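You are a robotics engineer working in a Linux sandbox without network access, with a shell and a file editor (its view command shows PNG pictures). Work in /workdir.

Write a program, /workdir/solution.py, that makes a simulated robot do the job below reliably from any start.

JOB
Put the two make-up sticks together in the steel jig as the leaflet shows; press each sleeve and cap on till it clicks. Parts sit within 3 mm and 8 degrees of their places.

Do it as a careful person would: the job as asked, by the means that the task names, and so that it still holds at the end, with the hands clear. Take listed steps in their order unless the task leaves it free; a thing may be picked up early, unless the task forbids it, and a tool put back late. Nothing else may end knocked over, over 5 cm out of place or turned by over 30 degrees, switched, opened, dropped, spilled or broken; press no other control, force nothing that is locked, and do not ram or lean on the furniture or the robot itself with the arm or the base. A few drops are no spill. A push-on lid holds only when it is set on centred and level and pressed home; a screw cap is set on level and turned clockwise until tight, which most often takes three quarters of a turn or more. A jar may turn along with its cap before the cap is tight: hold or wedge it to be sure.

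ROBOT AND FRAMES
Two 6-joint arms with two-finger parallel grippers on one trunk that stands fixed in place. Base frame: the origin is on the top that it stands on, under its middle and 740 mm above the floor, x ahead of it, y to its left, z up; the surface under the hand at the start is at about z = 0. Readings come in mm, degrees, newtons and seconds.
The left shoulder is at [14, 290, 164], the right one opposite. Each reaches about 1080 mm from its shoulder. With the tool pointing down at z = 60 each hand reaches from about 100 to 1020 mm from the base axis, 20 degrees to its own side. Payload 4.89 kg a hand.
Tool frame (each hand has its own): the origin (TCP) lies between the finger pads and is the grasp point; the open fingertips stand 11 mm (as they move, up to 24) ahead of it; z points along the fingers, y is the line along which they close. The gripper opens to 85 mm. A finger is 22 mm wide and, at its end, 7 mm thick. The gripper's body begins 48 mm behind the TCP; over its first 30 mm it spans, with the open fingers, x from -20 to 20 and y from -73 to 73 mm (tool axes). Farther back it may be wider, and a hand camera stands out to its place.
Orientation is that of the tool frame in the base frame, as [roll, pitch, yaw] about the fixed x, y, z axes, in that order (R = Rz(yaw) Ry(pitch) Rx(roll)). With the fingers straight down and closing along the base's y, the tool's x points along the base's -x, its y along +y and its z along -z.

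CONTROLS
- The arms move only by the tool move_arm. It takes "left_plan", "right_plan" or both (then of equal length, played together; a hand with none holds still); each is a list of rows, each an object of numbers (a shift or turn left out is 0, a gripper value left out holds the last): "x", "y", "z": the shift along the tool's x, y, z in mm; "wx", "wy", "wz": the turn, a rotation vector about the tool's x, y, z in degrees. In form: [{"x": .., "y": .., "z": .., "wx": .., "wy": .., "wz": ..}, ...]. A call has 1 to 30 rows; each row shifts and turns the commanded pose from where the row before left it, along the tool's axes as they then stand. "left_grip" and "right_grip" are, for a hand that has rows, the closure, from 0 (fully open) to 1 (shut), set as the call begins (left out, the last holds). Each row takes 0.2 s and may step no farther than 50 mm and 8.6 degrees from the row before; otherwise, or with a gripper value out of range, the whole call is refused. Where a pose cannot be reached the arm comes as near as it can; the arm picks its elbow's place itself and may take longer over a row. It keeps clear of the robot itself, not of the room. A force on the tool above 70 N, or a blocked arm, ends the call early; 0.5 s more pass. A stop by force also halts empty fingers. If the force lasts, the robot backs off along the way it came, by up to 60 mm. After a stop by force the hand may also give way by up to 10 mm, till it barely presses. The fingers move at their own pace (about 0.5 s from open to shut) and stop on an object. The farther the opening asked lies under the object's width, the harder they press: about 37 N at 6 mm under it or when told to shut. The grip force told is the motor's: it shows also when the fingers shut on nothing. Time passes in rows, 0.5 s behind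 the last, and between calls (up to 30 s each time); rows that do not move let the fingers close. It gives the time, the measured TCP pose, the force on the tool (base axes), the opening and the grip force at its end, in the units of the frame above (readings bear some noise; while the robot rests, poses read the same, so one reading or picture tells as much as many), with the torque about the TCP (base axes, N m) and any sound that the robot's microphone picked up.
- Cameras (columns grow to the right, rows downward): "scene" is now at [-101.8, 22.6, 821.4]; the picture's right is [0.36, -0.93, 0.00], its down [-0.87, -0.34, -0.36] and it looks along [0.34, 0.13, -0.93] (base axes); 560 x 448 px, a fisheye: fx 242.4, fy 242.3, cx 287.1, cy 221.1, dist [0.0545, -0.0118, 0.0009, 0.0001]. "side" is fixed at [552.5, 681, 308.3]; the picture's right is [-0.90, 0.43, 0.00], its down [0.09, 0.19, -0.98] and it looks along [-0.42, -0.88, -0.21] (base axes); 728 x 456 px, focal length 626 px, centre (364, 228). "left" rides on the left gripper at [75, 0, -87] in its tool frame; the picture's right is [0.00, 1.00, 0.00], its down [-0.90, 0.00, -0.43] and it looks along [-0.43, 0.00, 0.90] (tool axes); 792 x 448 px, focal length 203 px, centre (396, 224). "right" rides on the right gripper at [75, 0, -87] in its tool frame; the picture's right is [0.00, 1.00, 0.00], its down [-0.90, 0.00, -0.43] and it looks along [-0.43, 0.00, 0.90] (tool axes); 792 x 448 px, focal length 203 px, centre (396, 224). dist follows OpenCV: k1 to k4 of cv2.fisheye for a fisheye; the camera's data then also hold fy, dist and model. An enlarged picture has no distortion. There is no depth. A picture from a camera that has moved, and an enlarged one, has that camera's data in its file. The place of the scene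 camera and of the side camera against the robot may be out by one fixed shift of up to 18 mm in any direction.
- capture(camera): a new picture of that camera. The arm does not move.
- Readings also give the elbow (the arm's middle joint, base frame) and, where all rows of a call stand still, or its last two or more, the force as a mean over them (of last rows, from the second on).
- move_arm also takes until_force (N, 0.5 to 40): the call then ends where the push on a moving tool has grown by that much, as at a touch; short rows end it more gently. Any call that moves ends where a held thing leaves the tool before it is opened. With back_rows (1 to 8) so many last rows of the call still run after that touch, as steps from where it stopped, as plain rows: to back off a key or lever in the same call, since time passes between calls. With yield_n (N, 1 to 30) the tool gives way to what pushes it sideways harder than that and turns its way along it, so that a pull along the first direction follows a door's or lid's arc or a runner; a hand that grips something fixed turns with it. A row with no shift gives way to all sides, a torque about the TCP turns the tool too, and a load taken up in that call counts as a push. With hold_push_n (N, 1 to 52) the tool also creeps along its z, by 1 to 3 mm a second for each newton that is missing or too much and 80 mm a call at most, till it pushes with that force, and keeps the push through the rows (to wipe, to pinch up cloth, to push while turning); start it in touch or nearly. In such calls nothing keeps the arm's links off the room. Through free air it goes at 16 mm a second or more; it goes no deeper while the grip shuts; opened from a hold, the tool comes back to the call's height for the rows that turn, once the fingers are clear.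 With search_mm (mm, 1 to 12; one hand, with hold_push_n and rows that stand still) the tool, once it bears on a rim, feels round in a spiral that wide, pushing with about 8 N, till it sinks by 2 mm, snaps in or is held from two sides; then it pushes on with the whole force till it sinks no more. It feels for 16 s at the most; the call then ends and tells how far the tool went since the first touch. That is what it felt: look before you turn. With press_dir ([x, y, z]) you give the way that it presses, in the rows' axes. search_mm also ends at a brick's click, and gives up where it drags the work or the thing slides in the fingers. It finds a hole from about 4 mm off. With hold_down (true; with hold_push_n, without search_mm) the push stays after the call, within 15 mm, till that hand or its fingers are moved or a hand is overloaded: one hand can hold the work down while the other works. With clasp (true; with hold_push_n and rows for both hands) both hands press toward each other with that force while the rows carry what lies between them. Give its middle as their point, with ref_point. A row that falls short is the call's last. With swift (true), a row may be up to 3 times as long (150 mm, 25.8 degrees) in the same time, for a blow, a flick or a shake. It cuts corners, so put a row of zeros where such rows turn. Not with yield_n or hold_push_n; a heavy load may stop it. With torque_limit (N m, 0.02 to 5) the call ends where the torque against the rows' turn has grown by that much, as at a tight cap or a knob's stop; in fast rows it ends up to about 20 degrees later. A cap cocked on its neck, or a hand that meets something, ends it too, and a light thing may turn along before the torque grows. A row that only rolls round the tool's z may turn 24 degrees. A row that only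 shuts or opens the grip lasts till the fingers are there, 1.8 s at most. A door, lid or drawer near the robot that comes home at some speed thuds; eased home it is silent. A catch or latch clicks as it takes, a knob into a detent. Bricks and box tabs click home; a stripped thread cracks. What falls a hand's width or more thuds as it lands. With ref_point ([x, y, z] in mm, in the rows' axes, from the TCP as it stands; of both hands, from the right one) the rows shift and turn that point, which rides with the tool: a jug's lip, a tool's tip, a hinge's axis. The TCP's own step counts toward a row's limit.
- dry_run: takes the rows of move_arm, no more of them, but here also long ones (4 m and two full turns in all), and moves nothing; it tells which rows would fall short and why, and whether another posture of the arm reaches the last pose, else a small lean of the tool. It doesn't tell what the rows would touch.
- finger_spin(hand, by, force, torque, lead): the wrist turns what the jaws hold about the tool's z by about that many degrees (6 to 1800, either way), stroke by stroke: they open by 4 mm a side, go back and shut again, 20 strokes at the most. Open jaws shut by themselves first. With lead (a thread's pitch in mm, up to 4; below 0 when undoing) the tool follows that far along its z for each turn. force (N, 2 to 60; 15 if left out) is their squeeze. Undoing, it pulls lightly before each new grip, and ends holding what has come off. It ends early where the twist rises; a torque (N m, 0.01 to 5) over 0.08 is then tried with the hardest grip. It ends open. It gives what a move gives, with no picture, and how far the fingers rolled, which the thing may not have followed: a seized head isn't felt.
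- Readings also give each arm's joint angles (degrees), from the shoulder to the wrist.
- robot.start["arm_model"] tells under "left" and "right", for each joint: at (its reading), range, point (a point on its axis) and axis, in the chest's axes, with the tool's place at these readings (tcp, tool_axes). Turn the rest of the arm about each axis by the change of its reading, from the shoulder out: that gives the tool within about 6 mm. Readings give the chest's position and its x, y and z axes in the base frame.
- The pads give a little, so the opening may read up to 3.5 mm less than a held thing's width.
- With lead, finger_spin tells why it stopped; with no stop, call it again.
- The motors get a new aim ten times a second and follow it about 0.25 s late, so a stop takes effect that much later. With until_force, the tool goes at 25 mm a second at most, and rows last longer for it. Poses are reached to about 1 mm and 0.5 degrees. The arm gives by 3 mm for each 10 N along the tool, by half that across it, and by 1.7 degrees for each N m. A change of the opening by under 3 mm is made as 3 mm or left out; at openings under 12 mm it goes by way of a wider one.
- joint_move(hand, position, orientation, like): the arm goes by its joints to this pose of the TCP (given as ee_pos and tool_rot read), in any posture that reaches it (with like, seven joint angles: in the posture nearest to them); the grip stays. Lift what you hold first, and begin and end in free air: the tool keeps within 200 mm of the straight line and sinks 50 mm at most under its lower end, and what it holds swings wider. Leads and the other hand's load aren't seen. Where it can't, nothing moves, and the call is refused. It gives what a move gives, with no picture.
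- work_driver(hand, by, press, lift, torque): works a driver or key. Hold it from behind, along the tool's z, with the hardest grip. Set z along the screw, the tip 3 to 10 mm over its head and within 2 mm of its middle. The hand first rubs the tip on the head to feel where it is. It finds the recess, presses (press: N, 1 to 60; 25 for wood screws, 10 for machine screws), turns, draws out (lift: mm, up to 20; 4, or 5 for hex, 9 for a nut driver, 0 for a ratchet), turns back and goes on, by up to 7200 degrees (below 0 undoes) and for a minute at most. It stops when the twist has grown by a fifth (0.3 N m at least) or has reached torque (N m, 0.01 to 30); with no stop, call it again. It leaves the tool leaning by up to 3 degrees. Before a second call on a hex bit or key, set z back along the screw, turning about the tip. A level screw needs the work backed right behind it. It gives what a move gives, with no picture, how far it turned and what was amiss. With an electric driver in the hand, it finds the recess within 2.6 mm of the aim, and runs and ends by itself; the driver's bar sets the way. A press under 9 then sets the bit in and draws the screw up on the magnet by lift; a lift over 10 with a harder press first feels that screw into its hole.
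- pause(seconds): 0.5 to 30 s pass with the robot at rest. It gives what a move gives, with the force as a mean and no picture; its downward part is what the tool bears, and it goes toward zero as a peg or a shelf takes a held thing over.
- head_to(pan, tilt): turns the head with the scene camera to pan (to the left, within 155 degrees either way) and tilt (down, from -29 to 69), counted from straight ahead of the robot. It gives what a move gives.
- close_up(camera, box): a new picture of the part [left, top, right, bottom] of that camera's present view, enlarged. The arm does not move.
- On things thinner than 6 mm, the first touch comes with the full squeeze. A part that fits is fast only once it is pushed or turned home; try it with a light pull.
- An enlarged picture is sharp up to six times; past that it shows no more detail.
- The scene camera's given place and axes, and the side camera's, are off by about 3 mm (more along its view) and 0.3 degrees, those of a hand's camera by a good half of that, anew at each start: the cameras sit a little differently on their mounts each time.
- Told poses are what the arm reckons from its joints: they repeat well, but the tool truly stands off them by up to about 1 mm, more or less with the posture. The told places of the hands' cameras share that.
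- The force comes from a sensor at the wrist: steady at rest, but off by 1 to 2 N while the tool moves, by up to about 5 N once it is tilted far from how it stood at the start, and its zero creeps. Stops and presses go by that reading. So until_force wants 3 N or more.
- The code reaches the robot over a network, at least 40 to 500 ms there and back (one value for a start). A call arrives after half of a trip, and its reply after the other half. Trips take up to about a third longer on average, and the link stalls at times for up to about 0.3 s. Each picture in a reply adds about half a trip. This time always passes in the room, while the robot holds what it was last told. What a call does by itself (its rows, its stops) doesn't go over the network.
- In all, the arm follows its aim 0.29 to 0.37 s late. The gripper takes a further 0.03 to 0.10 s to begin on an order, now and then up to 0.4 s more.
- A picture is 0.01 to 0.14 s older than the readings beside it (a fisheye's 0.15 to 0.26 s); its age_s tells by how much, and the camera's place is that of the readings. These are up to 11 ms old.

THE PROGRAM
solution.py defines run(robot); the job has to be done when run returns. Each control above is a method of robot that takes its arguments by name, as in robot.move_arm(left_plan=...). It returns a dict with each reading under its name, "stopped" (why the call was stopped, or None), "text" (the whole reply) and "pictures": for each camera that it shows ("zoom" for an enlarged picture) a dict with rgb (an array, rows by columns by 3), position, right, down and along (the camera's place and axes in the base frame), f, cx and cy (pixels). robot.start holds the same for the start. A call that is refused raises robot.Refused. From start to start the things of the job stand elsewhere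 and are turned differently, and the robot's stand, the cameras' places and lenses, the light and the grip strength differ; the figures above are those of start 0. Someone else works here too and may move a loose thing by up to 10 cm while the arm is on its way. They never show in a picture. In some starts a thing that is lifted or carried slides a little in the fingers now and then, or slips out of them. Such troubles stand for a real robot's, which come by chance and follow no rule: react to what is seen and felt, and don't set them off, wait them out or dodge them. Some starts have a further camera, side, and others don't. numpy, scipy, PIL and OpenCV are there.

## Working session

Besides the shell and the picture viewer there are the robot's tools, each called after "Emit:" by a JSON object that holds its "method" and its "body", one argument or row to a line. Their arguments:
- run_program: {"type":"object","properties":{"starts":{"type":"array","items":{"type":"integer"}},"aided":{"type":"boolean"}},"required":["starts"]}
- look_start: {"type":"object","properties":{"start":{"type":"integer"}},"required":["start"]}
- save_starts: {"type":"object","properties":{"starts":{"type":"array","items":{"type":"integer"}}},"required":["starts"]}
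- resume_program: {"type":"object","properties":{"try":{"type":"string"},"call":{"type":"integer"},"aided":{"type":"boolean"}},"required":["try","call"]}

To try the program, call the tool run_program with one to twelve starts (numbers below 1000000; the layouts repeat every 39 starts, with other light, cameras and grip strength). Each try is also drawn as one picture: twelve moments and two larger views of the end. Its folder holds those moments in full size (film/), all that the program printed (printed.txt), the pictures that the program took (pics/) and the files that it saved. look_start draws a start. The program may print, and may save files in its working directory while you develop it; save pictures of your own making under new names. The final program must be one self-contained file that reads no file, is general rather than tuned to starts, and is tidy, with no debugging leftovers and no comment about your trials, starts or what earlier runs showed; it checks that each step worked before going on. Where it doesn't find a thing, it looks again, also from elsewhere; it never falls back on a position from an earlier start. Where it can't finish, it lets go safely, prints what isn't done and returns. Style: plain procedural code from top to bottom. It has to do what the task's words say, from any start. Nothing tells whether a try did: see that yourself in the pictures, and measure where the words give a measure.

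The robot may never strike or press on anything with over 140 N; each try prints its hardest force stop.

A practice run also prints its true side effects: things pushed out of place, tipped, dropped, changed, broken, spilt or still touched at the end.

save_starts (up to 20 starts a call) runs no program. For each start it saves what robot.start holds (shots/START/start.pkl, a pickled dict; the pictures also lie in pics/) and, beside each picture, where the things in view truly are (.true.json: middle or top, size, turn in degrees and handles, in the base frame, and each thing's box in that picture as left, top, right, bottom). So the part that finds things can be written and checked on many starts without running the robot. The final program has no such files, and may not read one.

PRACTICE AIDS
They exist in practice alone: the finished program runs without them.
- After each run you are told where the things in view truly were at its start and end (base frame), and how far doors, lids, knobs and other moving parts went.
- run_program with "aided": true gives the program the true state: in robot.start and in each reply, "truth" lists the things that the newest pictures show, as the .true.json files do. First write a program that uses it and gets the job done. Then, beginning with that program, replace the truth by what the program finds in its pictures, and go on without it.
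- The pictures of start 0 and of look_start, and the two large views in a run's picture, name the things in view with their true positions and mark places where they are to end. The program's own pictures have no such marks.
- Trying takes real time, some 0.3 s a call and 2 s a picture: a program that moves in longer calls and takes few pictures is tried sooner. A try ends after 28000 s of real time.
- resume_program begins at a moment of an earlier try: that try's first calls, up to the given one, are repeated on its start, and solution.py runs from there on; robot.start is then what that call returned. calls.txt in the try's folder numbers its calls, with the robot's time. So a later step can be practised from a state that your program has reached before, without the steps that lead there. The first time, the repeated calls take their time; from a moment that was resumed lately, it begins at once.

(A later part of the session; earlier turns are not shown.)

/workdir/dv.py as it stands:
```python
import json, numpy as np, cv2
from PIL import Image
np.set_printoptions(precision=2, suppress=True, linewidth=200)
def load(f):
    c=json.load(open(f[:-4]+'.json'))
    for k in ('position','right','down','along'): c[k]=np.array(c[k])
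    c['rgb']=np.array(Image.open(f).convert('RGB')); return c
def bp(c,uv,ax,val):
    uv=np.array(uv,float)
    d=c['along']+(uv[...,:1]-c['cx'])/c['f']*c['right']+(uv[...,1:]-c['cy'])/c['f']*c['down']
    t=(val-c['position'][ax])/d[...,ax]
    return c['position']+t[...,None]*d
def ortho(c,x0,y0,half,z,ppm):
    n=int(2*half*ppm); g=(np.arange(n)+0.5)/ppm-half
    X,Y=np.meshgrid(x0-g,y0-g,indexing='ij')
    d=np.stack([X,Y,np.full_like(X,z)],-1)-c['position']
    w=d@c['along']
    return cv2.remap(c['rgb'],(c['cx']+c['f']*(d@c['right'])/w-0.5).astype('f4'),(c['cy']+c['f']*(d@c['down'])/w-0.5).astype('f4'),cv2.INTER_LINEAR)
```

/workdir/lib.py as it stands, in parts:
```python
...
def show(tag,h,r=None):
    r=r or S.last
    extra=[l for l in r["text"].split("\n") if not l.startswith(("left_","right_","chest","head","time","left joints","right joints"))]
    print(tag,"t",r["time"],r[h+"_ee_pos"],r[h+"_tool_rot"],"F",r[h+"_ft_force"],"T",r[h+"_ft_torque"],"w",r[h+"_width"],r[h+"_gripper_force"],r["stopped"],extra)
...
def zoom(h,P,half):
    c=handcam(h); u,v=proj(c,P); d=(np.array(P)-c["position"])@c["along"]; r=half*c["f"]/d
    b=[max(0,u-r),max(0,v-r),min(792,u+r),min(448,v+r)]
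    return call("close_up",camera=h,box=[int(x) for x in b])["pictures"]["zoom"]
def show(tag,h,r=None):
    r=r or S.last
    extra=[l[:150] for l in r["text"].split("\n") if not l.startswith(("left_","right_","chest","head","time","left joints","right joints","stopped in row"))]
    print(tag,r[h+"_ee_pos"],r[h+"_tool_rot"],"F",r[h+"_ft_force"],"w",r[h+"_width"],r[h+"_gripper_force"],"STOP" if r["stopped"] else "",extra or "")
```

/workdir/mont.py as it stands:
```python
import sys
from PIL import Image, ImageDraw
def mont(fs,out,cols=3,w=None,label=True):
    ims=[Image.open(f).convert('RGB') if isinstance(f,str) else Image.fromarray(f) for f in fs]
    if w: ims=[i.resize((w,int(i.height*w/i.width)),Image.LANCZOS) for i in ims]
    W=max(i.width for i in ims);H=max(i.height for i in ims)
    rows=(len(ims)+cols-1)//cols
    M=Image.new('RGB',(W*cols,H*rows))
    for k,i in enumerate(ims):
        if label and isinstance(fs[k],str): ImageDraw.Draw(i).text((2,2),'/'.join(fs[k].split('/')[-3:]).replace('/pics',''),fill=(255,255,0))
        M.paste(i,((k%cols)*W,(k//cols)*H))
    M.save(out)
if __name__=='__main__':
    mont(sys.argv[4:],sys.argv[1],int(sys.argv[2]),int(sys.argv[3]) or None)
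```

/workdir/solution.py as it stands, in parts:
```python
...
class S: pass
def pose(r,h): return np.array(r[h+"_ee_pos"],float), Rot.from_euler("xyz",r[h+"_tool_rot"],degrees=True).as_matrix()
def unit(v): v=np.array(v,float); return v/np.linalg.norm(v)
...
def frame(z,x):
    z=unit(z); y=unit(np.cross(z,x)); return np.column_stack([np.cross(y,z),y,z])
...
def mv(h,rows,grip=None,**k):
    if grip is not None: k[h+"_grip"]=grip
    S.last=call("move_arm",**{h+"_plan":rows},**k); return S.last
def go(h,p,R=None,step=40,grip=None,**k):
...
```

```bash
cd /workdir
mkdir -p src; cat > src/a_head.py <<'E'
"""Put the two make-up sticks together in the steel jig.

Lengths are in mm and places in the base frame. A part's pose is its centre and
the unit vector along its axis toward the end that has to be up in the stick.
"""
from types import SimpleNamespace as Record

import cv2
import numpy as np
from scipy import ndimage
from scipy.spatial.transform import Rotation

UP = np.array([0.0, 0.0, 1.0])
HANDS = {"left": 1, "right": -1}

# ---------------------------------------------------------------- the things

BOARD_HALF, BOARD_TOP = np.array([140.0, 280.0]), 8.0
JIG_HALF, JIG_TOP, POCKET_FLOOR = np.array([28.0, 65.0]), 28.0, 20.0
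JIG_ON_BOARD = np.array([-30.0, 0.0])
NESTS = []
NEST_TOP = 14.0
LEAFLET_LEAN = np.radians(36.0)

PARTS = {
    "black base": Record(kind="base", stick="black", colour="black", radius=13.0, length=20.0),
    "pink base": Record(kind="base", stick="pink", colour="pink", radius=16.8, length=20.0),
    "foundation refill": Record(kind="refill", stick="black", colour="brown", radius=9.0, length=56.0),
    "blush refill": Record(kind="refill", stick="pink", colour="red", radius=12.3, length=48.0),
    "slim sleeve": Record(kind="sleeve", stick="black", colour="gold", radius=10.8, length=43.0),
    "wide sleeve": Record(kind="sleeve", stick="pink", colour="gold", radius=14.4, length=35.0),
    "black cap": Record(kind="cap", stick="black", colour="black", radius=13.0, length=50.0),
    "pink cap": Record(kind="cap", stick="pink", colour="pink", radius=16.8, length=42.0),
}
E
cat > src/b_arm.py <<'E'

# ---------------------------------------------------------------- geometry


def unit(v):
    v = np.asarray(v, float)
    return v / np.maximum(np.linalg.norm(v, axis=-1, keepdims=True), 1e-9)


def dot(a, b):
    return np.sum(a * b, axis=-1)


def level(azimuth):
    """Horizontal unit vectors at these azimuths (radians)."""
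    return np.stack([np.cos(azimuth), np.sin(azimuth), np.zeros_like(azimuth)], -1)


def square_to(axis):
    """Two unit vectors square to the axis and to each other; the first is level."""
    first = np.cross(UP, axis)
    first = unit(first) if np.linalg.norm(first) > 1e-3 else np.array([0.0, 1.0, 0.0])
    return first, np.cross(axis, first)


def tool_axes(z, x):
    """The tool's axes (as columns) with its fingers along z and its camera toward x."""
    z = unit(z)
    y = unit(np.cross(z, x))
    return np.stack([np.cross(y, z), y, np.broadcast_to(z, y.shape)], -1)


def tilt_of(axis):
    return float(np.degrees(np.arccos(np.clip(axis[2], -1, 1))))


def on_board(job, points):
    """Base-frame places in the board's own axes."""
    return (np.asarray(points)[..., :2] - job.board) @ job.board_axes


def from_board(job, xy, z):
    xy = job.board + np.asarray(xy) @ job.board_axes.T
    return np.concatenate([xy, np.full(xy.shape[:-1] + (1,), z)], -1)


# ---------------------------------------------------------------- the arms

UPPER_ARM, FOREARM, WRIST_ASIDE, WRIST_AHEAD, TOOL_LENGTH = 425.0, 392.0, 134.0, 100.0, 242.0
JOINT_LOW = np.radians([-165, -90, 8, -60, 20, -170])
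JOINT_HIGH = np.radians([165, 107, 160, 268, 160, 170])
CAMERA_AT = np.array([75.0, 0.0, -87.0])


def joints_for(job, hand, p, R):
    """Joint angles (elbow up) for tool poses, and whether each pose is within reach."""
    side = HANDS[hand]
    z = R[..., 2]
    wrist = p - TOOL_LENGTH * z - job.shoulder[hand]
    span = np.hypot(wrist[..., 0], wrist[..., 1])
    pan = np.arctan2(wrist[..., 1], wrist[..., 0]) + side * np.arcsin(np.minimum(WRIST_ASIDE / span, 1))
    ahead, across = level(pan), level(pan + np.pi / 2)
    link = unit(np.cross(z, across))
    out = dot(wrist - WRIST_AHEAD * link, ahead)
    up = wrist[..., 2] - WRIST_AHEAD * link[..., 2]
    bend = (out ** 2 + up ** 2 - UPPER_ARM ** 2 - FOREARM ** 2) / (2 * UPPER_ARM * FOREARM)
    elbow = np.arccos(np.clip(bend, -1, 1))
    lift = np.arctan2(out, up) - np.arctan2(FOREARM * np.sin(elbow), UPPER_ARM + FOREARM * np.cos(elbow))
    pitch = lift + elbow + np.arctan2(link[..., 2], dot(link, ahead))
    swing = np.pi / 2 + np.arcsin(np.clip(side * dot(z, across), -1, 1))
    roll = -side * np.arctan2(dot(np.cross(R[..., 0], link), z), -dot(R[..., 0], link))
    q = np.stack([-side * pan, lift, elbow, pitch, swing, roll], -1)
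    return q, (span > WRIST_ASIDE + 35) & np.all((q > JOINT_LOW) & (q < JOINT_HIGH), -1)


def arm_at(job, hand, q):
    """The tool's pose at these joint angles, and the links as (from, to, radius)."""
    side = HANDS[hand]
    pan, lift, elbow, pitch, swing, roll = (q[..., i, None] for i in range(6))
    ahead, across = level(-side * pan[..., 0]), level(np.pi / 2 - side * pan[..., 0])
    inward = -side * across
    shoulder = job.shoulder[hand] + 0 * ahead
    joint = shoulder + UPPER_ARM * (np.sin(lift) * ahead + np.cos(lift) * UP)
    wrist = joint + FOREARM * (np.sin(lift + elbow) * ahead + np.cos(lift + elbow) * UP)
    link = np.cos(pitch - lift - elbow) * ahead + np.sin(pitch - lift - elbow) * UP
    z = np.sin(swing) * np.cross(across, link) + np.cos(swing) * inward
    x = -np.cos(roll) * link + side * np.sin(roll) * np.cross(z, link)
    corner = wrist + WRIST_ASIDE * inward
    centre = corner + WRIST_AHEAD * link
    links = [(shoulder, shoulder + 145 * inward, 64),
             (shoulder + 138 * inward, joint + 138 * inward, 54),
             (joint, joint + 145 * inward, 64),
             (joint, wrist, 48),
             (wrist - 15 * inward, corner, 46),
             (corner - 15 * link, centre, 46),
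             (centre - 15 * z, centre + 110 * z, 42)]
    return centre + TOOL_LENGTH * z, np.stack([x, np.cross(z, x), z], -1), links


def tool_pose(job, hand):
    return (np.array(job.now[hand + "_ee_pos"], float),
            Rotation.from_euler("xyz", job.now[hand + "_tool_rot"], degrees=True).as_matrix())


def present_joints(job, hand):
    return np.radians(np.delete(job.now[hand + "_joint angles"], 2))


def tip_reach(opening):
    """How far the fingertips stand ahead of the TCP at this opening."""
    return float(np.interp(opening, [17, 25, 34, 42, 51, 68, 85], [24.7, 24.4, 23.5, 22.5, 21.1, 17.2, 11.3]))


def gripper_balls(opening):
    """The gripper as balls (x, y, z, radius) in the tool frame; the fingertips are points."""
    tip, gap = tip_reach(opening), opening / 2
    balls = [(0, 0, -62, 22), (0, 0, -115, 40), (79, 0, -98, 24), (50, 0, -112, 14),
             (-44, 0, -90, 21), (-44, 0, -112, 21)]
    for s in (-1, 1):
        balls += [(x, s * (gap + y), tip, 0) for x in (-11, -4, 4, 11) for y in (0, 7)]
        balls += [(x, s * (gap + y), tip - z, 0) for x in (-11, 11) for y in (0, 7) for z in (8, 16, 26, 37)]
        balls += [(x, s * (gap + 14), tip - z, 0) for x in (-7, 7) for z in (9, 22, 34)]
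        for t in (0.0, 0.33, 0.66, 1.0):
            y, z = (1 - t) * (gap + 23) + t * 61, (1 - t) * (tip - 50) - t * 80
            balls += [(x, s * y, z, 10) for x in (-9, 9)]
        balls += [(x, s * (gap + 5), tip - 47, 8) for x in (-12, 12)] + [(0, s * 24, -80, 22)]
    return np.array(balls, float)


def spread_balls(links):
    """Balls along capsules: their centres and radii."""
    t = np.linspace(0, 1, 6)[:, None]
    centres = [a[..., None, :] * (1 - t) + b[..., None, :] * t for a, b, _ in links]
    return np.concatenate(centres, -2), np.repeat([r for _, _, r in links], len(t))


# ---------------------------------------------------------------- room to move


def to_capsule(points, a, b, radius):
    t = np.clip(dot(points - a, b - a) / dot(b - a, b - a), 0, 1)
    return np.linalg.norm(points - a - t[..., None] * (b - a), axis=-1) - radius


def to_cylinder(points, centre, axis, radius, length):
    along = (points - centre) @ axis
    out = np.sqrt(np.maximum(dot(points - centre, points - centre) - along ** 2, 0)) - radius
    beyond = np.abs(along) - length / 2
    return np.hypot(np.maximum(out, 0), np.maximum(beyond, 0)) + np.minimum(np.maximum(out, beyond), 0)


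def to_block(xy, z, half, top):
    out = np.abs(xy) - half
    a, b, c = out[..., 0], out[..., 1], z - top
    outside = np.sqrt(np.maximum(a, 0) ** 2 + np.maximum(b, 0) ** 2 + np.maximum(c, 0) ** 2)
    return outside + np.minimum(np.maximum(np.maximum(a, b), c), 0)


def to_furniture(job, points):
    """Distance to what parts can rest on: table, board, nests and jig."""
    xy, z = on_board(job, points), points[..., 2]
    gap = np.minimum(z, to_block(xy, z, BOARD_HALF, BOARD_TOP))
    gap = np.minimum(gap, to_block(xy - JIG_ON_BOARD, z, JIG_HALF, JIG_TOP))
    gap = np.minimum(gap, to_block(xy - JIG_ON_BOARD, z, JIG_HALF + 7, NEST_TOP))
    for x, y, half in NESTS:
        gap = np.minimum(gap, to_block(xy - (x, y), z, half, NEST_TOP))
    return gap


def to_leaflet(job, points):
    """Distance to the whole space behind the board in which the leaning leaflet may stand."""
    xy, z = on_board(job, points), points[..., 2]
    before = (BOARD_HALF[0] + 8 - xy[..., 0]) * np.cos(LEAFLET_LEAN) + z * np.sin(LEAFLET_LEAN)
    return np.maximum(np.maximum(before, z - 270), np.abs(xy[..., 1]) - BOARD_HALF[1])


def to_stands(job, points):
    """Distance to the mast of the head and to the feet of the arms."""
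    gap = np.minimum(to_cylinder(points, np.array([0.0, 0, 48]), UP, 48, 96),
                     to_capsule(points, np.array([-50.0, 0, 85]), np.array([45.0, 0, 85]), 30))
    gap = np.minimum(gap, to_capsule(points, np.array([0.0, 0, 90]), np.array([-160.0, 0, 800]), 24))
    for shoulder in job.shoulder.values():
        gap = np.minimum(gap, to_cylinder(points, shoulder * (1, 1, 0), UP, 76, 50))
        gap = np.minimum(gap, to_cylinder(points, shoulder * (1, 1, 0), UP, 64, 460))
    return gap


def to_parts(job, points, skip=None):
    gap = np.full(points.shape[:-1], np.inf)
    for name, (centre, axis) in job.poses.items():
        if name != skip:
            gap = np.minimum(gap, to_cylinder(points, centre, axis, PARTS[name].radius, PARTS[name].length))
    return gap


def room_at(job, hand, p, R, opening, skip=None):
    """How much room (mm) the arm has to spare at each tool pose; below zero where it does not fit."""
    p, R = np.reshape(p, (-1, 3)), np.reshape(R, (-1, 3, 3))
    q, reached = joints_for(job, hand, p, R)
    room = np.full(len(p), -99.0)
    if not reached.any():
        return room
    balls = gripper_balls(opening)
    tool = p[reached, None] + balls[:, :3] @ R[reached].transpose(0, 2, 1)
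    bulk = balls[:, 3] > 0
    links = arm_at(job, hand, q[reached])[2]
    arm, radii = spread_balls(links[2:])
    points = np.concatenate([tool[:, bulk], arm], 1)
    radii = np.concatenate([balls[bulk, 3], radii + 8])
    gap = np.minimum(to_leaflet(job, points), to_stands(job, points) - 10)
    gap = np.minimum(gap, np.minimum(to_parts(job, points, skip), to_furniture(job, points)) - 5)
    other = next(h for h in HANDS if h != hand)
    other_p, other_R, other_links = arm_at(job, other, present_joints(job, other))
    for a, b, radius in other_links + [(other_p - 90 * other_R[:, 2], other_p - 50 * other_R[:, 2], 100)]:
        gap = np.minimum(gap, to_capsule(points, a, b, radius + 15))
    outer = np.r_[0:bulk.sum(), len(radii) - 12:len(radii)]
    for a, b, radius in links[:2]:
        gap[:, outer] = np.minimum(gap[:, outer], to_capsule(points[:, outer], a[:, None], b[:, None], radius + 10))
    tips = tool[:, ~bulk]
    tip_gap = np.minimum(to_parts(job, tips, skip) - 2, np.minimum(to_leaflet(job, tips), to_stands(job, tips) - 8))
    above = to_furniture(job, tips).min(1) - 1.5
    spare = np.minimum((gap - radii).min(1), tip_gap.min(1))
    room[reached] = np.where(above < 0, np.minimum(above, spare), spare)
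    return room


# ---------------------------------------------------------------- moving


def call(job, control, **arguments):
    """Call a control that gives readings, and keep them along with what was heard."""
    job.now = getattr(job.robot, control)(**arguments)
    job.heard += [line for line in job.now["text"].splitlines() if line.startswith("heard")]
    return job.now


def rows_through(p, R, places, turns):
    rows = []
    for next_p, next_R in zip(places, turns):
        shift = R.T @ (next_p - p)
        turn = Rotation.from_matrix(R.T @ next_R).as_rotvec(degrees=True)
        rows.append(dict(zip(("x", "y", "z", "wx", "wy", "wz"), map(float, (*shift, *turn)))))
        p, R = next_p, next_R
    return rows


def play(job, hand, rows, **options):
    """Run the rows; True if nothing stopped them."""
    for i in range(0, len(rows), 30):
        if call(job, "move_arm", **{hand + "_plan": rows[i:i + 30]}, **options)["stopped"]:
            return False
    return True


def slide(job, hand, p, R=None, step=25.0, **options):
    """Move the tool in a straight line; True if nothing stopped it."""
    from_p, from_R = tool_pose(job, hand)
    turn = Rotation.from_matrix(from_R.T @ (from_R if R is None else R)).as_rotvec()
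    count = int(np.ceil(max(np.linalg.norm(p - from_p) / step, np.degrees(np.linalg.norm(turn)) / 6, 1)))
    t = np.arange(1, count + 1)[:, None] / count
    turns = from_R @ Rotation.from_rotvec(t * turn).as_matrix()
    return play(job, hand, rows_through(from_p, from_R, from_p + t * (p - from_p), turns), **options)


def set_opening(job, hand, opening):
    play(job, hand, [{}], **{hand + "_grip": float(np.clip(1 - opening / 85, 0, 1))})
    return job.now[hand + "_width"]


def joint_path(job, hand, stations):
    """Tool poses, a row apart, along straight joint moves through the stations."""
    path = []
    for a, b in zip(stations, stations[1:]):
        p, R, _ = arm_at(job, hand, np.linspace(a, b, 21))
        turns = Rotation.from_matrix(R[:-1].transpose(0, 2, 1) @ R[1:]).magnitude()
        fastest = max(np.linalg.norm(np.diff(p, axis=0), axis=1).max() / 40, np.degrees(turns.max()) / 7.5)
        path.append(np.linspace(a, b, int(np.ceil(20 * fastest)) + 2)[1:])
    return arm_at(job, hand, np.concatenate(path))[:2]


def find_path(job, hand, p, R):
    """A clear path from where the tool is to this pose, by higher ways if the direct one is not clear."""
    from_p, from_R = tool_pose(job, hand)
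    start = present_joints(job, hand)
    goal, reached = joints_for(job, hand, p, R)
    if not reached:
        return None
    ways = [[]]
    for rise in (50, 120):
        ways.append([joints_for(job, hand, from_p + rise * UP, from_R)[0], joints_for(job, hand, p + rise * UP, R)[0]])
    middle = job.shoulder[hand] * (1, 0.4, 0) + (260, 0, 260)
    dice = np.random.default_rng(0)
    for shift in dice.uniform(-1, 1, (24, 3)) * (110, 220, 110):
        station = joints_for(job, hand, middle + shift, tool_axes(-UP, [-1.0, 0, 0]))[0]
        station[5] = dice.choice([start[5], goal[5], (start[5] + goal[5]) / 2])
        ways.append([station])
    opening = job.now[hand + "_width"]
    ends = room_at(job, hand, [from_p, p], [from_R, R], opening, job.held)
    for way in ways:
        places, turns = joint_path(job, hand, [start, *way, goal])
        low = min(from_p[2], p[2], 140) - 6
        if places[:, 2].min() > low and room_at(job, hand, places, turns, opening, job.held).min() > min(ends.min() - 2, 5):
            return places, turns
    return None


def travel(job, hand, p, R):
    """Take the tool through free air to this pose; True if it got there."""
    path = find_path(job, hand, p, R)
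    if path is None or not play(job, hand, rows_through(*tool_pose(job, hand), *path)):
        return False
    now_p, now_R = tool_pose(job, hand)
    return np.linalg.norm(now_p - p) < 5 and Rotation.from_matrix(now_R.T @ R).magnitude() < 0.04
E
cat > build.sh <<'E'
#!/bin/bash
cd /workdir; cat src/[a-y]_*.py "$@" > solution.py; python3 -c "import ast;ast.parse(open('solution.py').read())"
E
chmod +x build.sh; ./build.sh; python3 - <<'E'
import sys; sys.path.insert(0,'/workdir')
from solution import *
import pickle
np.set_printoptions(precision=2, suppress=True)
job=Record(shoulder={'left':np.array([60,420,164.]),'right':np.array([60,-420,164.])})
for h,p,r,q in (('left',[551.4,104.5,253.8],[180,0,-180],[19.5,11.7,90.8,102.4,90,19.5]),('right',[462.7,-427.6,315.6],[-180,0.1,180],[-20.5,-15.3,107.7,92.5,90,-20.5]),('right',[330.4,-149.9,230.1],[180,-35.2,0.2],[37.6,-23.6,140,145.7,110.6,-148])):
    R=Rotation.from_euler('xyz',r,degrees=True).as_matrix()
    qq,ok=joints_for(job,h,np.array(p),R); print(np.degrees(qq),q,ok)
    P,RR,_=arm_at(job,h,np.radians(q)); print(P-p,np.abs(RR-R).max())
rng=np.random.default_rng(0)
for h in HANDS:
    q=rng.uniform(JOINT_LOW,JOINT_HIGH,(1000,6)); P,R,_=arm_at(job,h,q); q2,ok=joints_for(job,h,P,R); P2,R2,_=arm_at(job,h,q2)
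    print(ok.mean(),np.abs(P2-P)[ok].max(),np.abs(R2-R)[ok].max())
E
```

```text
[ 19.44  11.62  90.83 102.45  90.    19.44] [19.5, 11.7, 90.8, 102.4, 90, 19.5] True
[-0.27 -0.57 -0.65] 0.001645218933275775
[-20.54 -15.32 107.73  92.5   89.96 -20.54] [-20.5, -15.3, 107.7, 92.5, 90, -20.5] True
[0.1  0.06 0.1 ] 0.0006112268764588943
[  37.54  -23.6   140.04  145.72  110.47 -148.06] [37.6, -23.6, 140, 145.7, 110.6, -148] True
[ 0.1  -0.13  0.45] 0.0012705426640102517
0.676 4.547473508864641e-13 8.881784197001252e-16
0.674 4.547473508864641e-13 8.881784197001252e-16
```

```bash
cd /workdir; cat > src/c_cam.py <<'E'


# ---------------------------------------------------------------- cameras


def project(view, points):
    """Pixel places (column, row) of points in a pinhole picture."""
    d = np.asarray(points) - view["position"]
    depth = np.maximum(d @ view["along"], 1.0)
    return np.stack([view["cx"] - 0.5 + view["f"] * (d @ view["right"]) / depth,
                     view["cy"] - 0.5 + view["f"] * (d @ view["down"]) / depth], -1)


def rays(view, pixels):
    x = (np.asarray(pixels, float) + 0.5 - (view["cx"], view["cy"])) / view["f"]
    return unit(view["along"] + x[..., :1] * view["right"] + x[..., 1:] * view["down"])


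def at_height(view, pixels, z):
    """The points at height z that these pixels show."""
    ray = rays(view, pixels)
    return view["position"] + ray * ((z - view["position"][2]) / np.minimum(ray[..., 2:], -1e-3))


def hand_view(job, hand):
    """The hand camera's data as the tool now stands."""
    p, R = tool_pose(job, hand)
    return dict(job.robot.start["pictures"][hand], position=p + R @ CAMERA_AT, right=R[:, 1],
                down=R @ (-0.903, 0, -0.429), along=R @ (-0.429, 0, 0.903))


def enlarge(job, hand, box):
    height, width = job.robot.start["pictures"][hand]["rgb"].shape[:2]
    box = np.clip(np.round(box), 0, [width, height] * 2)
    return job.robot.close_up(camera=hand, box=[int(v) for v in box])["pictures"]["zoom"]


def close_view(job, hand, point, half):
    """An enlarged picture that shows everything within `half` mm of the point."""
    view = hand_view(job, hand)
    ray = point - view["position"]
    reach = half * view["f"] * np.linalg.norm(ray) / (ray @ view["along"]) ** 2
    middle = project(view, point)
    return enlarge(job, hand, np.r_[middle - reach, middle + reach])
E
cat > dev_collect.py <<'E'

import json
def run(robot):
    st=robot.start
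    job=Record(robot=robot,now=st,heard=[],poses={},held=None,board=np.array([266.,0]),board_axes=np.eye(2),
      shoulder={h:np.array(st["chest position"])+st["arm_model"][h]["point"][0] for h in HANDS})
    T={t["name"]:t for t in st["truth"]}
    D=tool_axes(-UP,[-1.,0,0])
    home={h:np.array([310,230*s,345.]) for h,s in HANDS.items()}
    for h in HANDS:
        p,R=tool_pose(job,h); slide(job,h,np.r_[p[:2],360.],step=40)
    for h in HANDS:
        p,R=tool_pose(job,h)
        slide(job,h,np.array([p[0],max(HANDS[h]*p[1],300)*HANDS[h],360.]),step=40)
    for h in HANDS:
        slide(job,h,home[h],D,step=40)
    log=[]
    for h in HANDS:
        r=robot.close_up(camera=h,box=[176,0,616,249]); T.update({t["name"]:t for t in r["truth"]})
        log.append(("survey",h))
    r=robot.capture(camera="scene"); T.update({t["name"]:t for t in r["truth"]})
    job.board=np.array(T["blue work board"]["centre"][:2]) if "blue work board" in T else np.array([T["stick leaflet"]["centre"][0]-271,T["stick leaflet"]["centre"][1]])
    rng=np.random.default_rng(int(abs(st["left_ee_pos"][0]*10)))
    park={h:np.array([330,520*s,345.]) for h,s in HANDS.items()}
    travel(job,"right",park["right"],D)
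    names=[n for n in T if any(k in n for k in("base","refill","sleeve","cap"))]
    names.sort(key=lambda n:-T[n]["centre"][1])
    cur="left"
    for n in names:
        c=np.array(T[n]["centre"])
        h="left" if c[1]>0 else "right"
        if h!=cur: travel(job,cur,park[cur],D); cur=h
        for k,(off,hh,half) in enumerate((([-60,0],105,60),([0,0],75,42))):
            az=np.radians(np.arange(0,360,15.))
            R=tool_axes(-UP,level(az)); P=c+hh*UP+R[:,:,0]*off[0]
            room=room_at(job,h,P,R,85); q,_=joints_for(job,h,P,R)
            cost=np.abs(q-present_joints(job,h)).max(1)+(room<3)*100+(rng.uniform(0,3,len(az)) if k else 0)
            i=cost.argmin()
            if cost[i]>=100: print("no look",n,k); continue
            if not travel(job,h,P[i],R[i]): print("travel failed",n,k,job.now["stopped"],tool_pose(job,h)[0],P[i]); continue
            close_view(job,h,c,half); log.append((n,k,h))
    json.dump(dict(log=log,T=T),open("log.json","w"))
E
./build.sh dev_collect.py
```

```text
(no output)
```

Emit:
{"method": "run_program", "body": {
  "starts": [8,3,16],
  "aided": true
}}

```text
start 8: the program ran to its end; ended at 47 s after 39 calls; force stops 0; side effects: none; picture: runs/009_start8/film.png
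truly, at the start (base frame, mm): black twist base middle [351.0, 94.0, 18.0], turned 104.0 degrees; foundation refill middle [310.0, 255.0, 8.0], turned -177.0 degrees; pink twist base middle [119.0, -303.0, 16.0], turned 124.0 degrees; blush refill middle [370.0, -144.0, 32.0], turned 89.0 degrees; slim gold sleeve middle [249.0, 51.0, 19.0], turned 171.0 degrees; black stick cap middle [307.0, -138.0, 21.0], turned 116.0 degrees; wide gold sleeve middle [354.0, -227.0, 26.0], turned 28.0 degrees; pink stick cap middle [395.0, -90.0, 25.0], turned -163.0 degrees; stick leaflet middle [541.0, -28.0, 133.0], turned -92.0 degrees
truly, at the end (base frame, mm): black twist base middle [351.0, 94.0, 18.0], turned 104.0 degrees; foundation refill middle [310.0, 255.0, 8.0], turned -177.0 degrees; pink twist base middle [119.0, -303.0, 16.0], turned 124.0 degrees; blush refill middle [370.0, -144.0, 32.0], turned 89.0 degrees; slim gold sleeve middle [249.0, 51.0, 19.0], turned 171.0 degrees; black stick cap middle [307.0, -138.0, 21.0], turned 116.0 degrees; wide gold sleeve middle [354.0, -227.0, 26.0], turned 28.0 degrees; pink stick cap middle [395.0, -90.0, 25.0], turned -163.0 degrees; blue work board middle [266.0, -55.0, 7.0], turned -90.0 degrees; steel jig middle [236.0, -55.0, 18.0], turned -90.0 degrees; stick leaflet middle [541.0, -28.0, 133.0], turned -92.0 degrees
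no look pink twist base 0
no look pink twist base 1

start 3: the program ran to its end; ended at 64 s after 40 calls; force stops 0; side effects: none; picture: runs/009_start3/film.png
truly, at the start (base frame, mm): black twist base middle [299.0, 357.0, 10.0], turned 176.0 degrees; foundation refill middle [157.0, 81.0, 36.0], turned 99.0 degrees; pink twist base middle [380.0, -32.0, 18.0], turned 116.0 degrees; blush refill middle [344.0, -120.0, 32.0], turned -138.0 degrees; slim gold sleeve middle [130.0, -79.0, 19.0], turned -125.0 degrees; black stick cap middle [200.0, 344.0, 18.0], turned -27.0 degrees; wide gold sleeve middle [259.0, -218.0, 26.0], turned -122.0 degrees; pink stick cap middle [142.0, -220.0, 25.0], turned 154.0 degrees; stick leaflet middle [535.0, 40.0, 133.0], turned -93.0 degrees
truly, at the end (base frame, mm): black twist base middle [299.0, 357.0, 10.0], turned 176.0 degrees; foundation refill middle [157.0, 81.0, 36.0], turned 99.0 degrees; pink twist base middle [380.0, -32.0, 18.0], turned 116.0 degrees; blush refill middle [344.0, -120.0, 32.0], turned -138.0 degrees; slim gold sleeve middle [130.0, -79.0, 19.0], turned -125.0 degrees; black stick cap middle [200.0, 344.0, 18.0], turned -27.0 degrees; wide gold sleeve middle [259.0, -218.0, 26.0], turned -122.0 degrees; pink stick cap middle [142.0, -220.0, 25.0], turned 154.0 degrees; steel jig middle [236.0, 45.0, 18.0], turned -90.0 degrees; blue work board middle [266.0, 45.0, 7.0], turned -90.0 degrees; stick leaflet middle [535.0, 40.0, 133.0], turned -93.0 degrees
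no look black stick cap 1
travel failed pink stick cap 1 stopped in row 5 (right hand): the arm was blocked (forearm on something outside); the commanded pose is now the measured one [ 171.5 -212.1  115.1] [ 142. -220.  100.]

start 16: the program ran to its end; ended at 72 s after 44 calls; force stops 0; side effects: none; picture: runs/009_start16/film.png
truly, at the start (base frame, mm): black twist base middle [215.0, 94.0, 18.0], turned -16.0 degrees; foundation refill middle [109.0, 193.0, 36.0], turned 175.0 degrees; pink twist base middle [305.0, -92.0, 18.0], turned -12.0 degrees; blush refill middle [219.0, -265.0, 32.0], turned 83.0 degrees; slim gold sleeve middle [342.0, 30.0, 19.0], turned -174.0 degrees; black stick cap middle [317.0, 132.0, 21.0], turned 118.0 degrees; wide gold sleeve middle [301.0, -319.0, 15.0], turned -1.0 degrees; pink stick cap middle [326.0, -196.0, 25.0], turned -17.0 degrees; stick leaflet middle [497.0, 34.0, 133.0], turned -89.0 degrees
truly, at the end (base frame, mm): black twist base middle [215.0, 94.0, 18.0], turned -16.0 degrees; foundation refill middle [109.0, 193.0, 36.0], turned 175.0 degrees; pink twist base middle [305.0, -92.0, 18.0], turned -12.0 degrees; blush refill middle [219.0, -265.0, 32.0], turned 83.0 degrees; slim gold sleeve middle [342.0, 30.0, 19.0], turned -174.0 degrees; black stick cap middle [317.0, 132.0, 21.0], turned 118.0 degrees; wide gold sleeve middle [301.0, -319.0, 15.0], turned -1.0 degrees; pink stick cap middle [326.0, -196.0, 25.0], turned -17.0 degrees; blue work board middle [216.0, -5.0, 7.0], turned -90.0 degrees; steel jig middle [186.0, -5.0, 18.0], turned -90.0 degrees; stick leaflet middle [497.0, 34.0, 133.0], turned -89.0 degrees
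```

```bash
cd /workdir; d=runs/009_start3; ls $d/film; tail -12 $d/calls.txt; python3 - <<'E'
import sys; sys.path.insert(0,'/workdir')
from solution import *
np.set_printoptions(precision=1, suppress=True)
job=Record(shoulder={'left':np.array([60,420,164.]),'right':np.array([60,-420,164.])})
for p in ([171.5,-212.1,115.1],[142,-220,100]):
    q,ok=joints_for(job,'right',np.array(p),tool_axes(-UP,[-1,0,0])); print(np.degrees(q))
    for l in arm_at(job,'right',q)[2]: print(l)
E
python3 mont.py /tmp/a.png 3 0 $(ls $d/film/* | tail -6)
```

```text
00_0s.png
01_5s.png
02_11s.png
03_18s.png
04_23s.png
05_29s.png
06_34s.png
07_39s.png
08_45s.png
09_57s.png
10_62s.png
11_64s.png
29 48.2 s close_up
30 51.3 s move_arm
31 51.7 s close_up
32 53.9 s move_arm
33 54.3 s close_up
34 56.5 s move_arm
35 56.9 s close_up
36 59.1 s move_arm
37 59.5 s close_up
38 61.4 s move_arm
39 61.7 s close_up
40 63.6 s move_arm
[ 27.2 -40.4 149.9 109.5  90.   27.2]
(array([  60., -420.,  164.]), array([  -6.2, -291. ,  164. ]), 64)
(array([  -3. , -297.2,  164. ]), array([-248.1, -423.1,  487.6]), 54)
(array([-185. , -545.8,  487.6]), array([-251.3, -416.9,  487.6]), 64)
(array([-185. , -545.8,  487.6]), array([ 143.8, -377. ,  357.1]), 48)
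(array([ 150.6, -390.3,  357.1]), array([  82.5, -257.8,  357.1]), 46)
(array([  69.2, -264.6,  357.1]), array([ 171.5, -212.1,  357.1]), 46)
(array([ 171.5, -212.1,  372.1]), array([ 171.5, -212.1,  247.1]), 42)
[ 29.4 -45.6 153.3 107.7  90.   29.4]
(array([  60., -420.,  164.]), array([ -11.2, -293.7,  164. ]), 64)
(array([  -7.7, -299.8,  164. ]), array([-272.5, -448.9,  461.2]), 54)
(array([-204.7, -569.1,  461.2]), array([-275.9, -442.8,  461.2]), 64)
(array([-204.7, -569.1,  461.2]), array([ 120.6, -385.8,  342. ]), 48)
(array([ 128. , -398.9,  342. ]), array([  54.9, -269.1,  342. ]), 46)
(array([  41.8, -276.4,  342. ]), array([ 142., -220.,  342.]), 46)
(array([ 142., -220.,  357.]), array([ 142., -220.,  232.]), 42)
```

View /tmp/a.png

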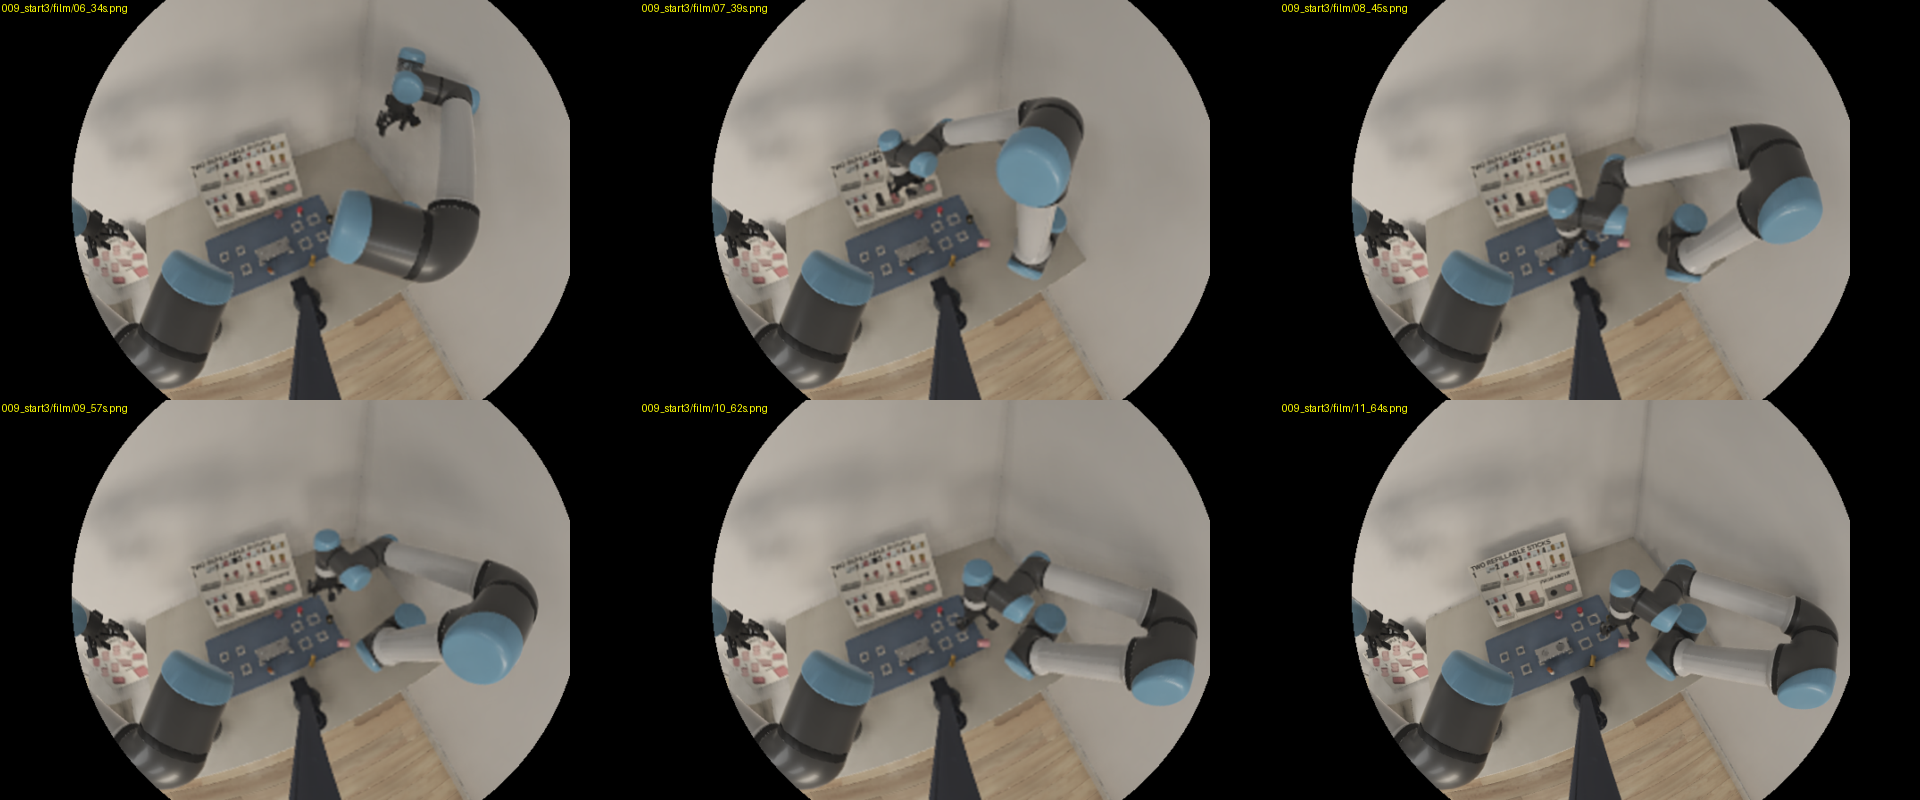

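```bash
cd /workdir; cat >> dv.py <<'E'
def fish_ortho(c,x0,y0,hx,hy,z,ppm):
    gx=(np.arange(int(2*hx*ppm))+0.5)/ppm-hx; gy=(np.arange(int(2*hy*ppm))+0.5)/ppm-hy
    X,Y=np.meshgrid(x0-gx,y0-gy,indexing='ij')
    d=np.stack([X,Y,np.full_like(X,z)],-1)-c['position']
    a,b,w=d@c['right'],d@c['down'],d@c['along']
    r=np.hypot(a,b); t=np.arctan2(r,w); k=c['dist']
    td=t*(1+k[0]*t**2+k[1]*t**4+k[2]*t**6+k[3]*t**8)
    return cv2.remap(c['rgb'],(c['cx']+c['f']*td*a/r-0.5).astype('f4'),(c['cy']+c['fy']*td*b/r-0.5).astype('f4'),cv2.INTER_LINEAR)
E
python3 - <<'E'
from dv import *
from mont import mont
ims=[]
for s in range(39):
    c=load(f'shots/{s}/pics/000_scene.png')
    o=fish_ortho(c,550,-600,350,250,0,0.4).astype(float)
    g=o.mean(2); lo,hi=np.percentile(g[:120],[10,95]); o=np.clip((o-lo+25)/(hi-lo+40)*255,0,255).astype('u1').copy()
    for y in (-500,-600,-700): cv2.line(o,(int((-350-y)*.4),0),(int((-350-y)*.4),8),(255,0,0),1); cv2.line(o,(int((-350-y)*.4),150),(int((-350-y)*.4),158),(255,0,0),1)
    for x in (600,700,800): cv2.line(o,(0,int((900-x)*.4)),(8,int((900-x)*.4)),(255,0,0),1)
    cv2.putText(o,str(s),(150,20),0,0.6,(255,255,0),2)
    ims.append(o[:200])
mont(ims,'/tmp/a.png',8)
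E
```

```text
(no output)
```

View /tmp/a.png

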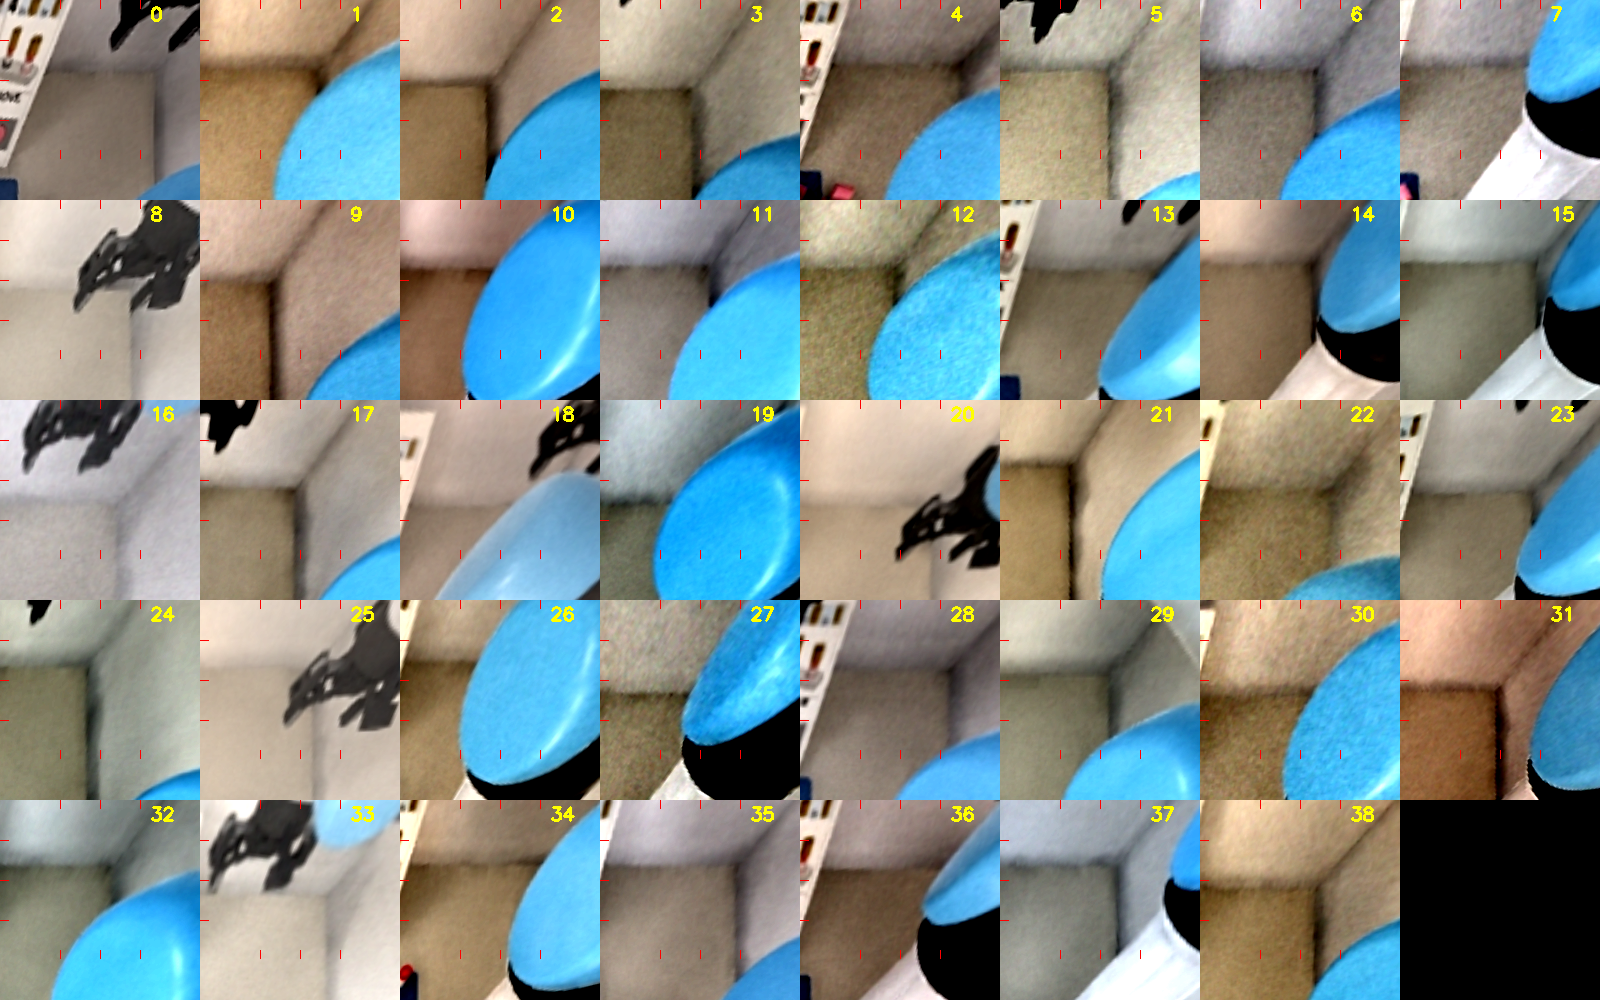

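```bash
cd /workdir
python3 - <<'E'
import re
s=open('src/b_arm.py').read()
s=s.replace('''def to_leaflet(job, points):
    """Distance to the whole space behind the board in which the leaning leaflet may stand."""
    xy, z = on_board(job, points), points[..., 2]
    before = (BOARD_HALF[0] + 8 - xy[..., 0]) * np.cos(LEAFLET_LEAN) + z * np.sin(LEAFLET_LEAN)
    return np.maximum(np.maximum(before, z - 270), np.abs(xy[..., 1]) - BOARD_HALF[1])
''','''def to_backdrop(job, points):
    """Distance to the walls and to the space behind the board in which the leaning leaflet stands."""
    xy, z = on_board(job, points), points[..., 2]
    before = (BOARD_HALF[0] + 8 - xy[..., 0]) * np.cos(LEAFLET_LEAN) + z * np.sin(LEAFLET_LEAN)
    leaflet = np.maximum(np.maximum(before, z - 270), np.abs(xy[..., 1]) - BOARD_HALF[1])
    return np.minimum(leaflet, np.minimum(WALL_AHEAD - xy[..., 0], xy[..., 1] + WALL_RIGHT))
''').replace('to_leaflet','to_backdrop')
open('src/b_arm.py','w').write(s)
s=open('src/a_head.py').read()
s=s.replace("LEAFLET_LEAN = np.radians(36.0)\n","LEAFLET_LEAN = np.radians(36.0)\nWALL_AHEAD, WALL_RIGHT = 410.0, 638.0  # from the board's middle\n")
open('src/a_head.py','w').write(s)
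E
python3 mont.py /tmp/a.png 2 0 $(ls runs/009_start8/pics/*zoom.png | head -2) $(ls runs/009_start16/pics/*zoom.png | head -2)
python3 - <<'E'
from dv import *; from mont import mont; import glob
ims=[]
for s in (8,16):
    for f in sorted(glob.glob(f'runs/009_start{s}/pics/*zoom.png'))[2:]:
        ims.append(cv2.resize(load(f)['rgb'][:,172:620],(300,300),interpolation=cv2.INTER_AREA))
mont(ims,'/tmp/b.png',6)
E
```

```text
(no output)
```

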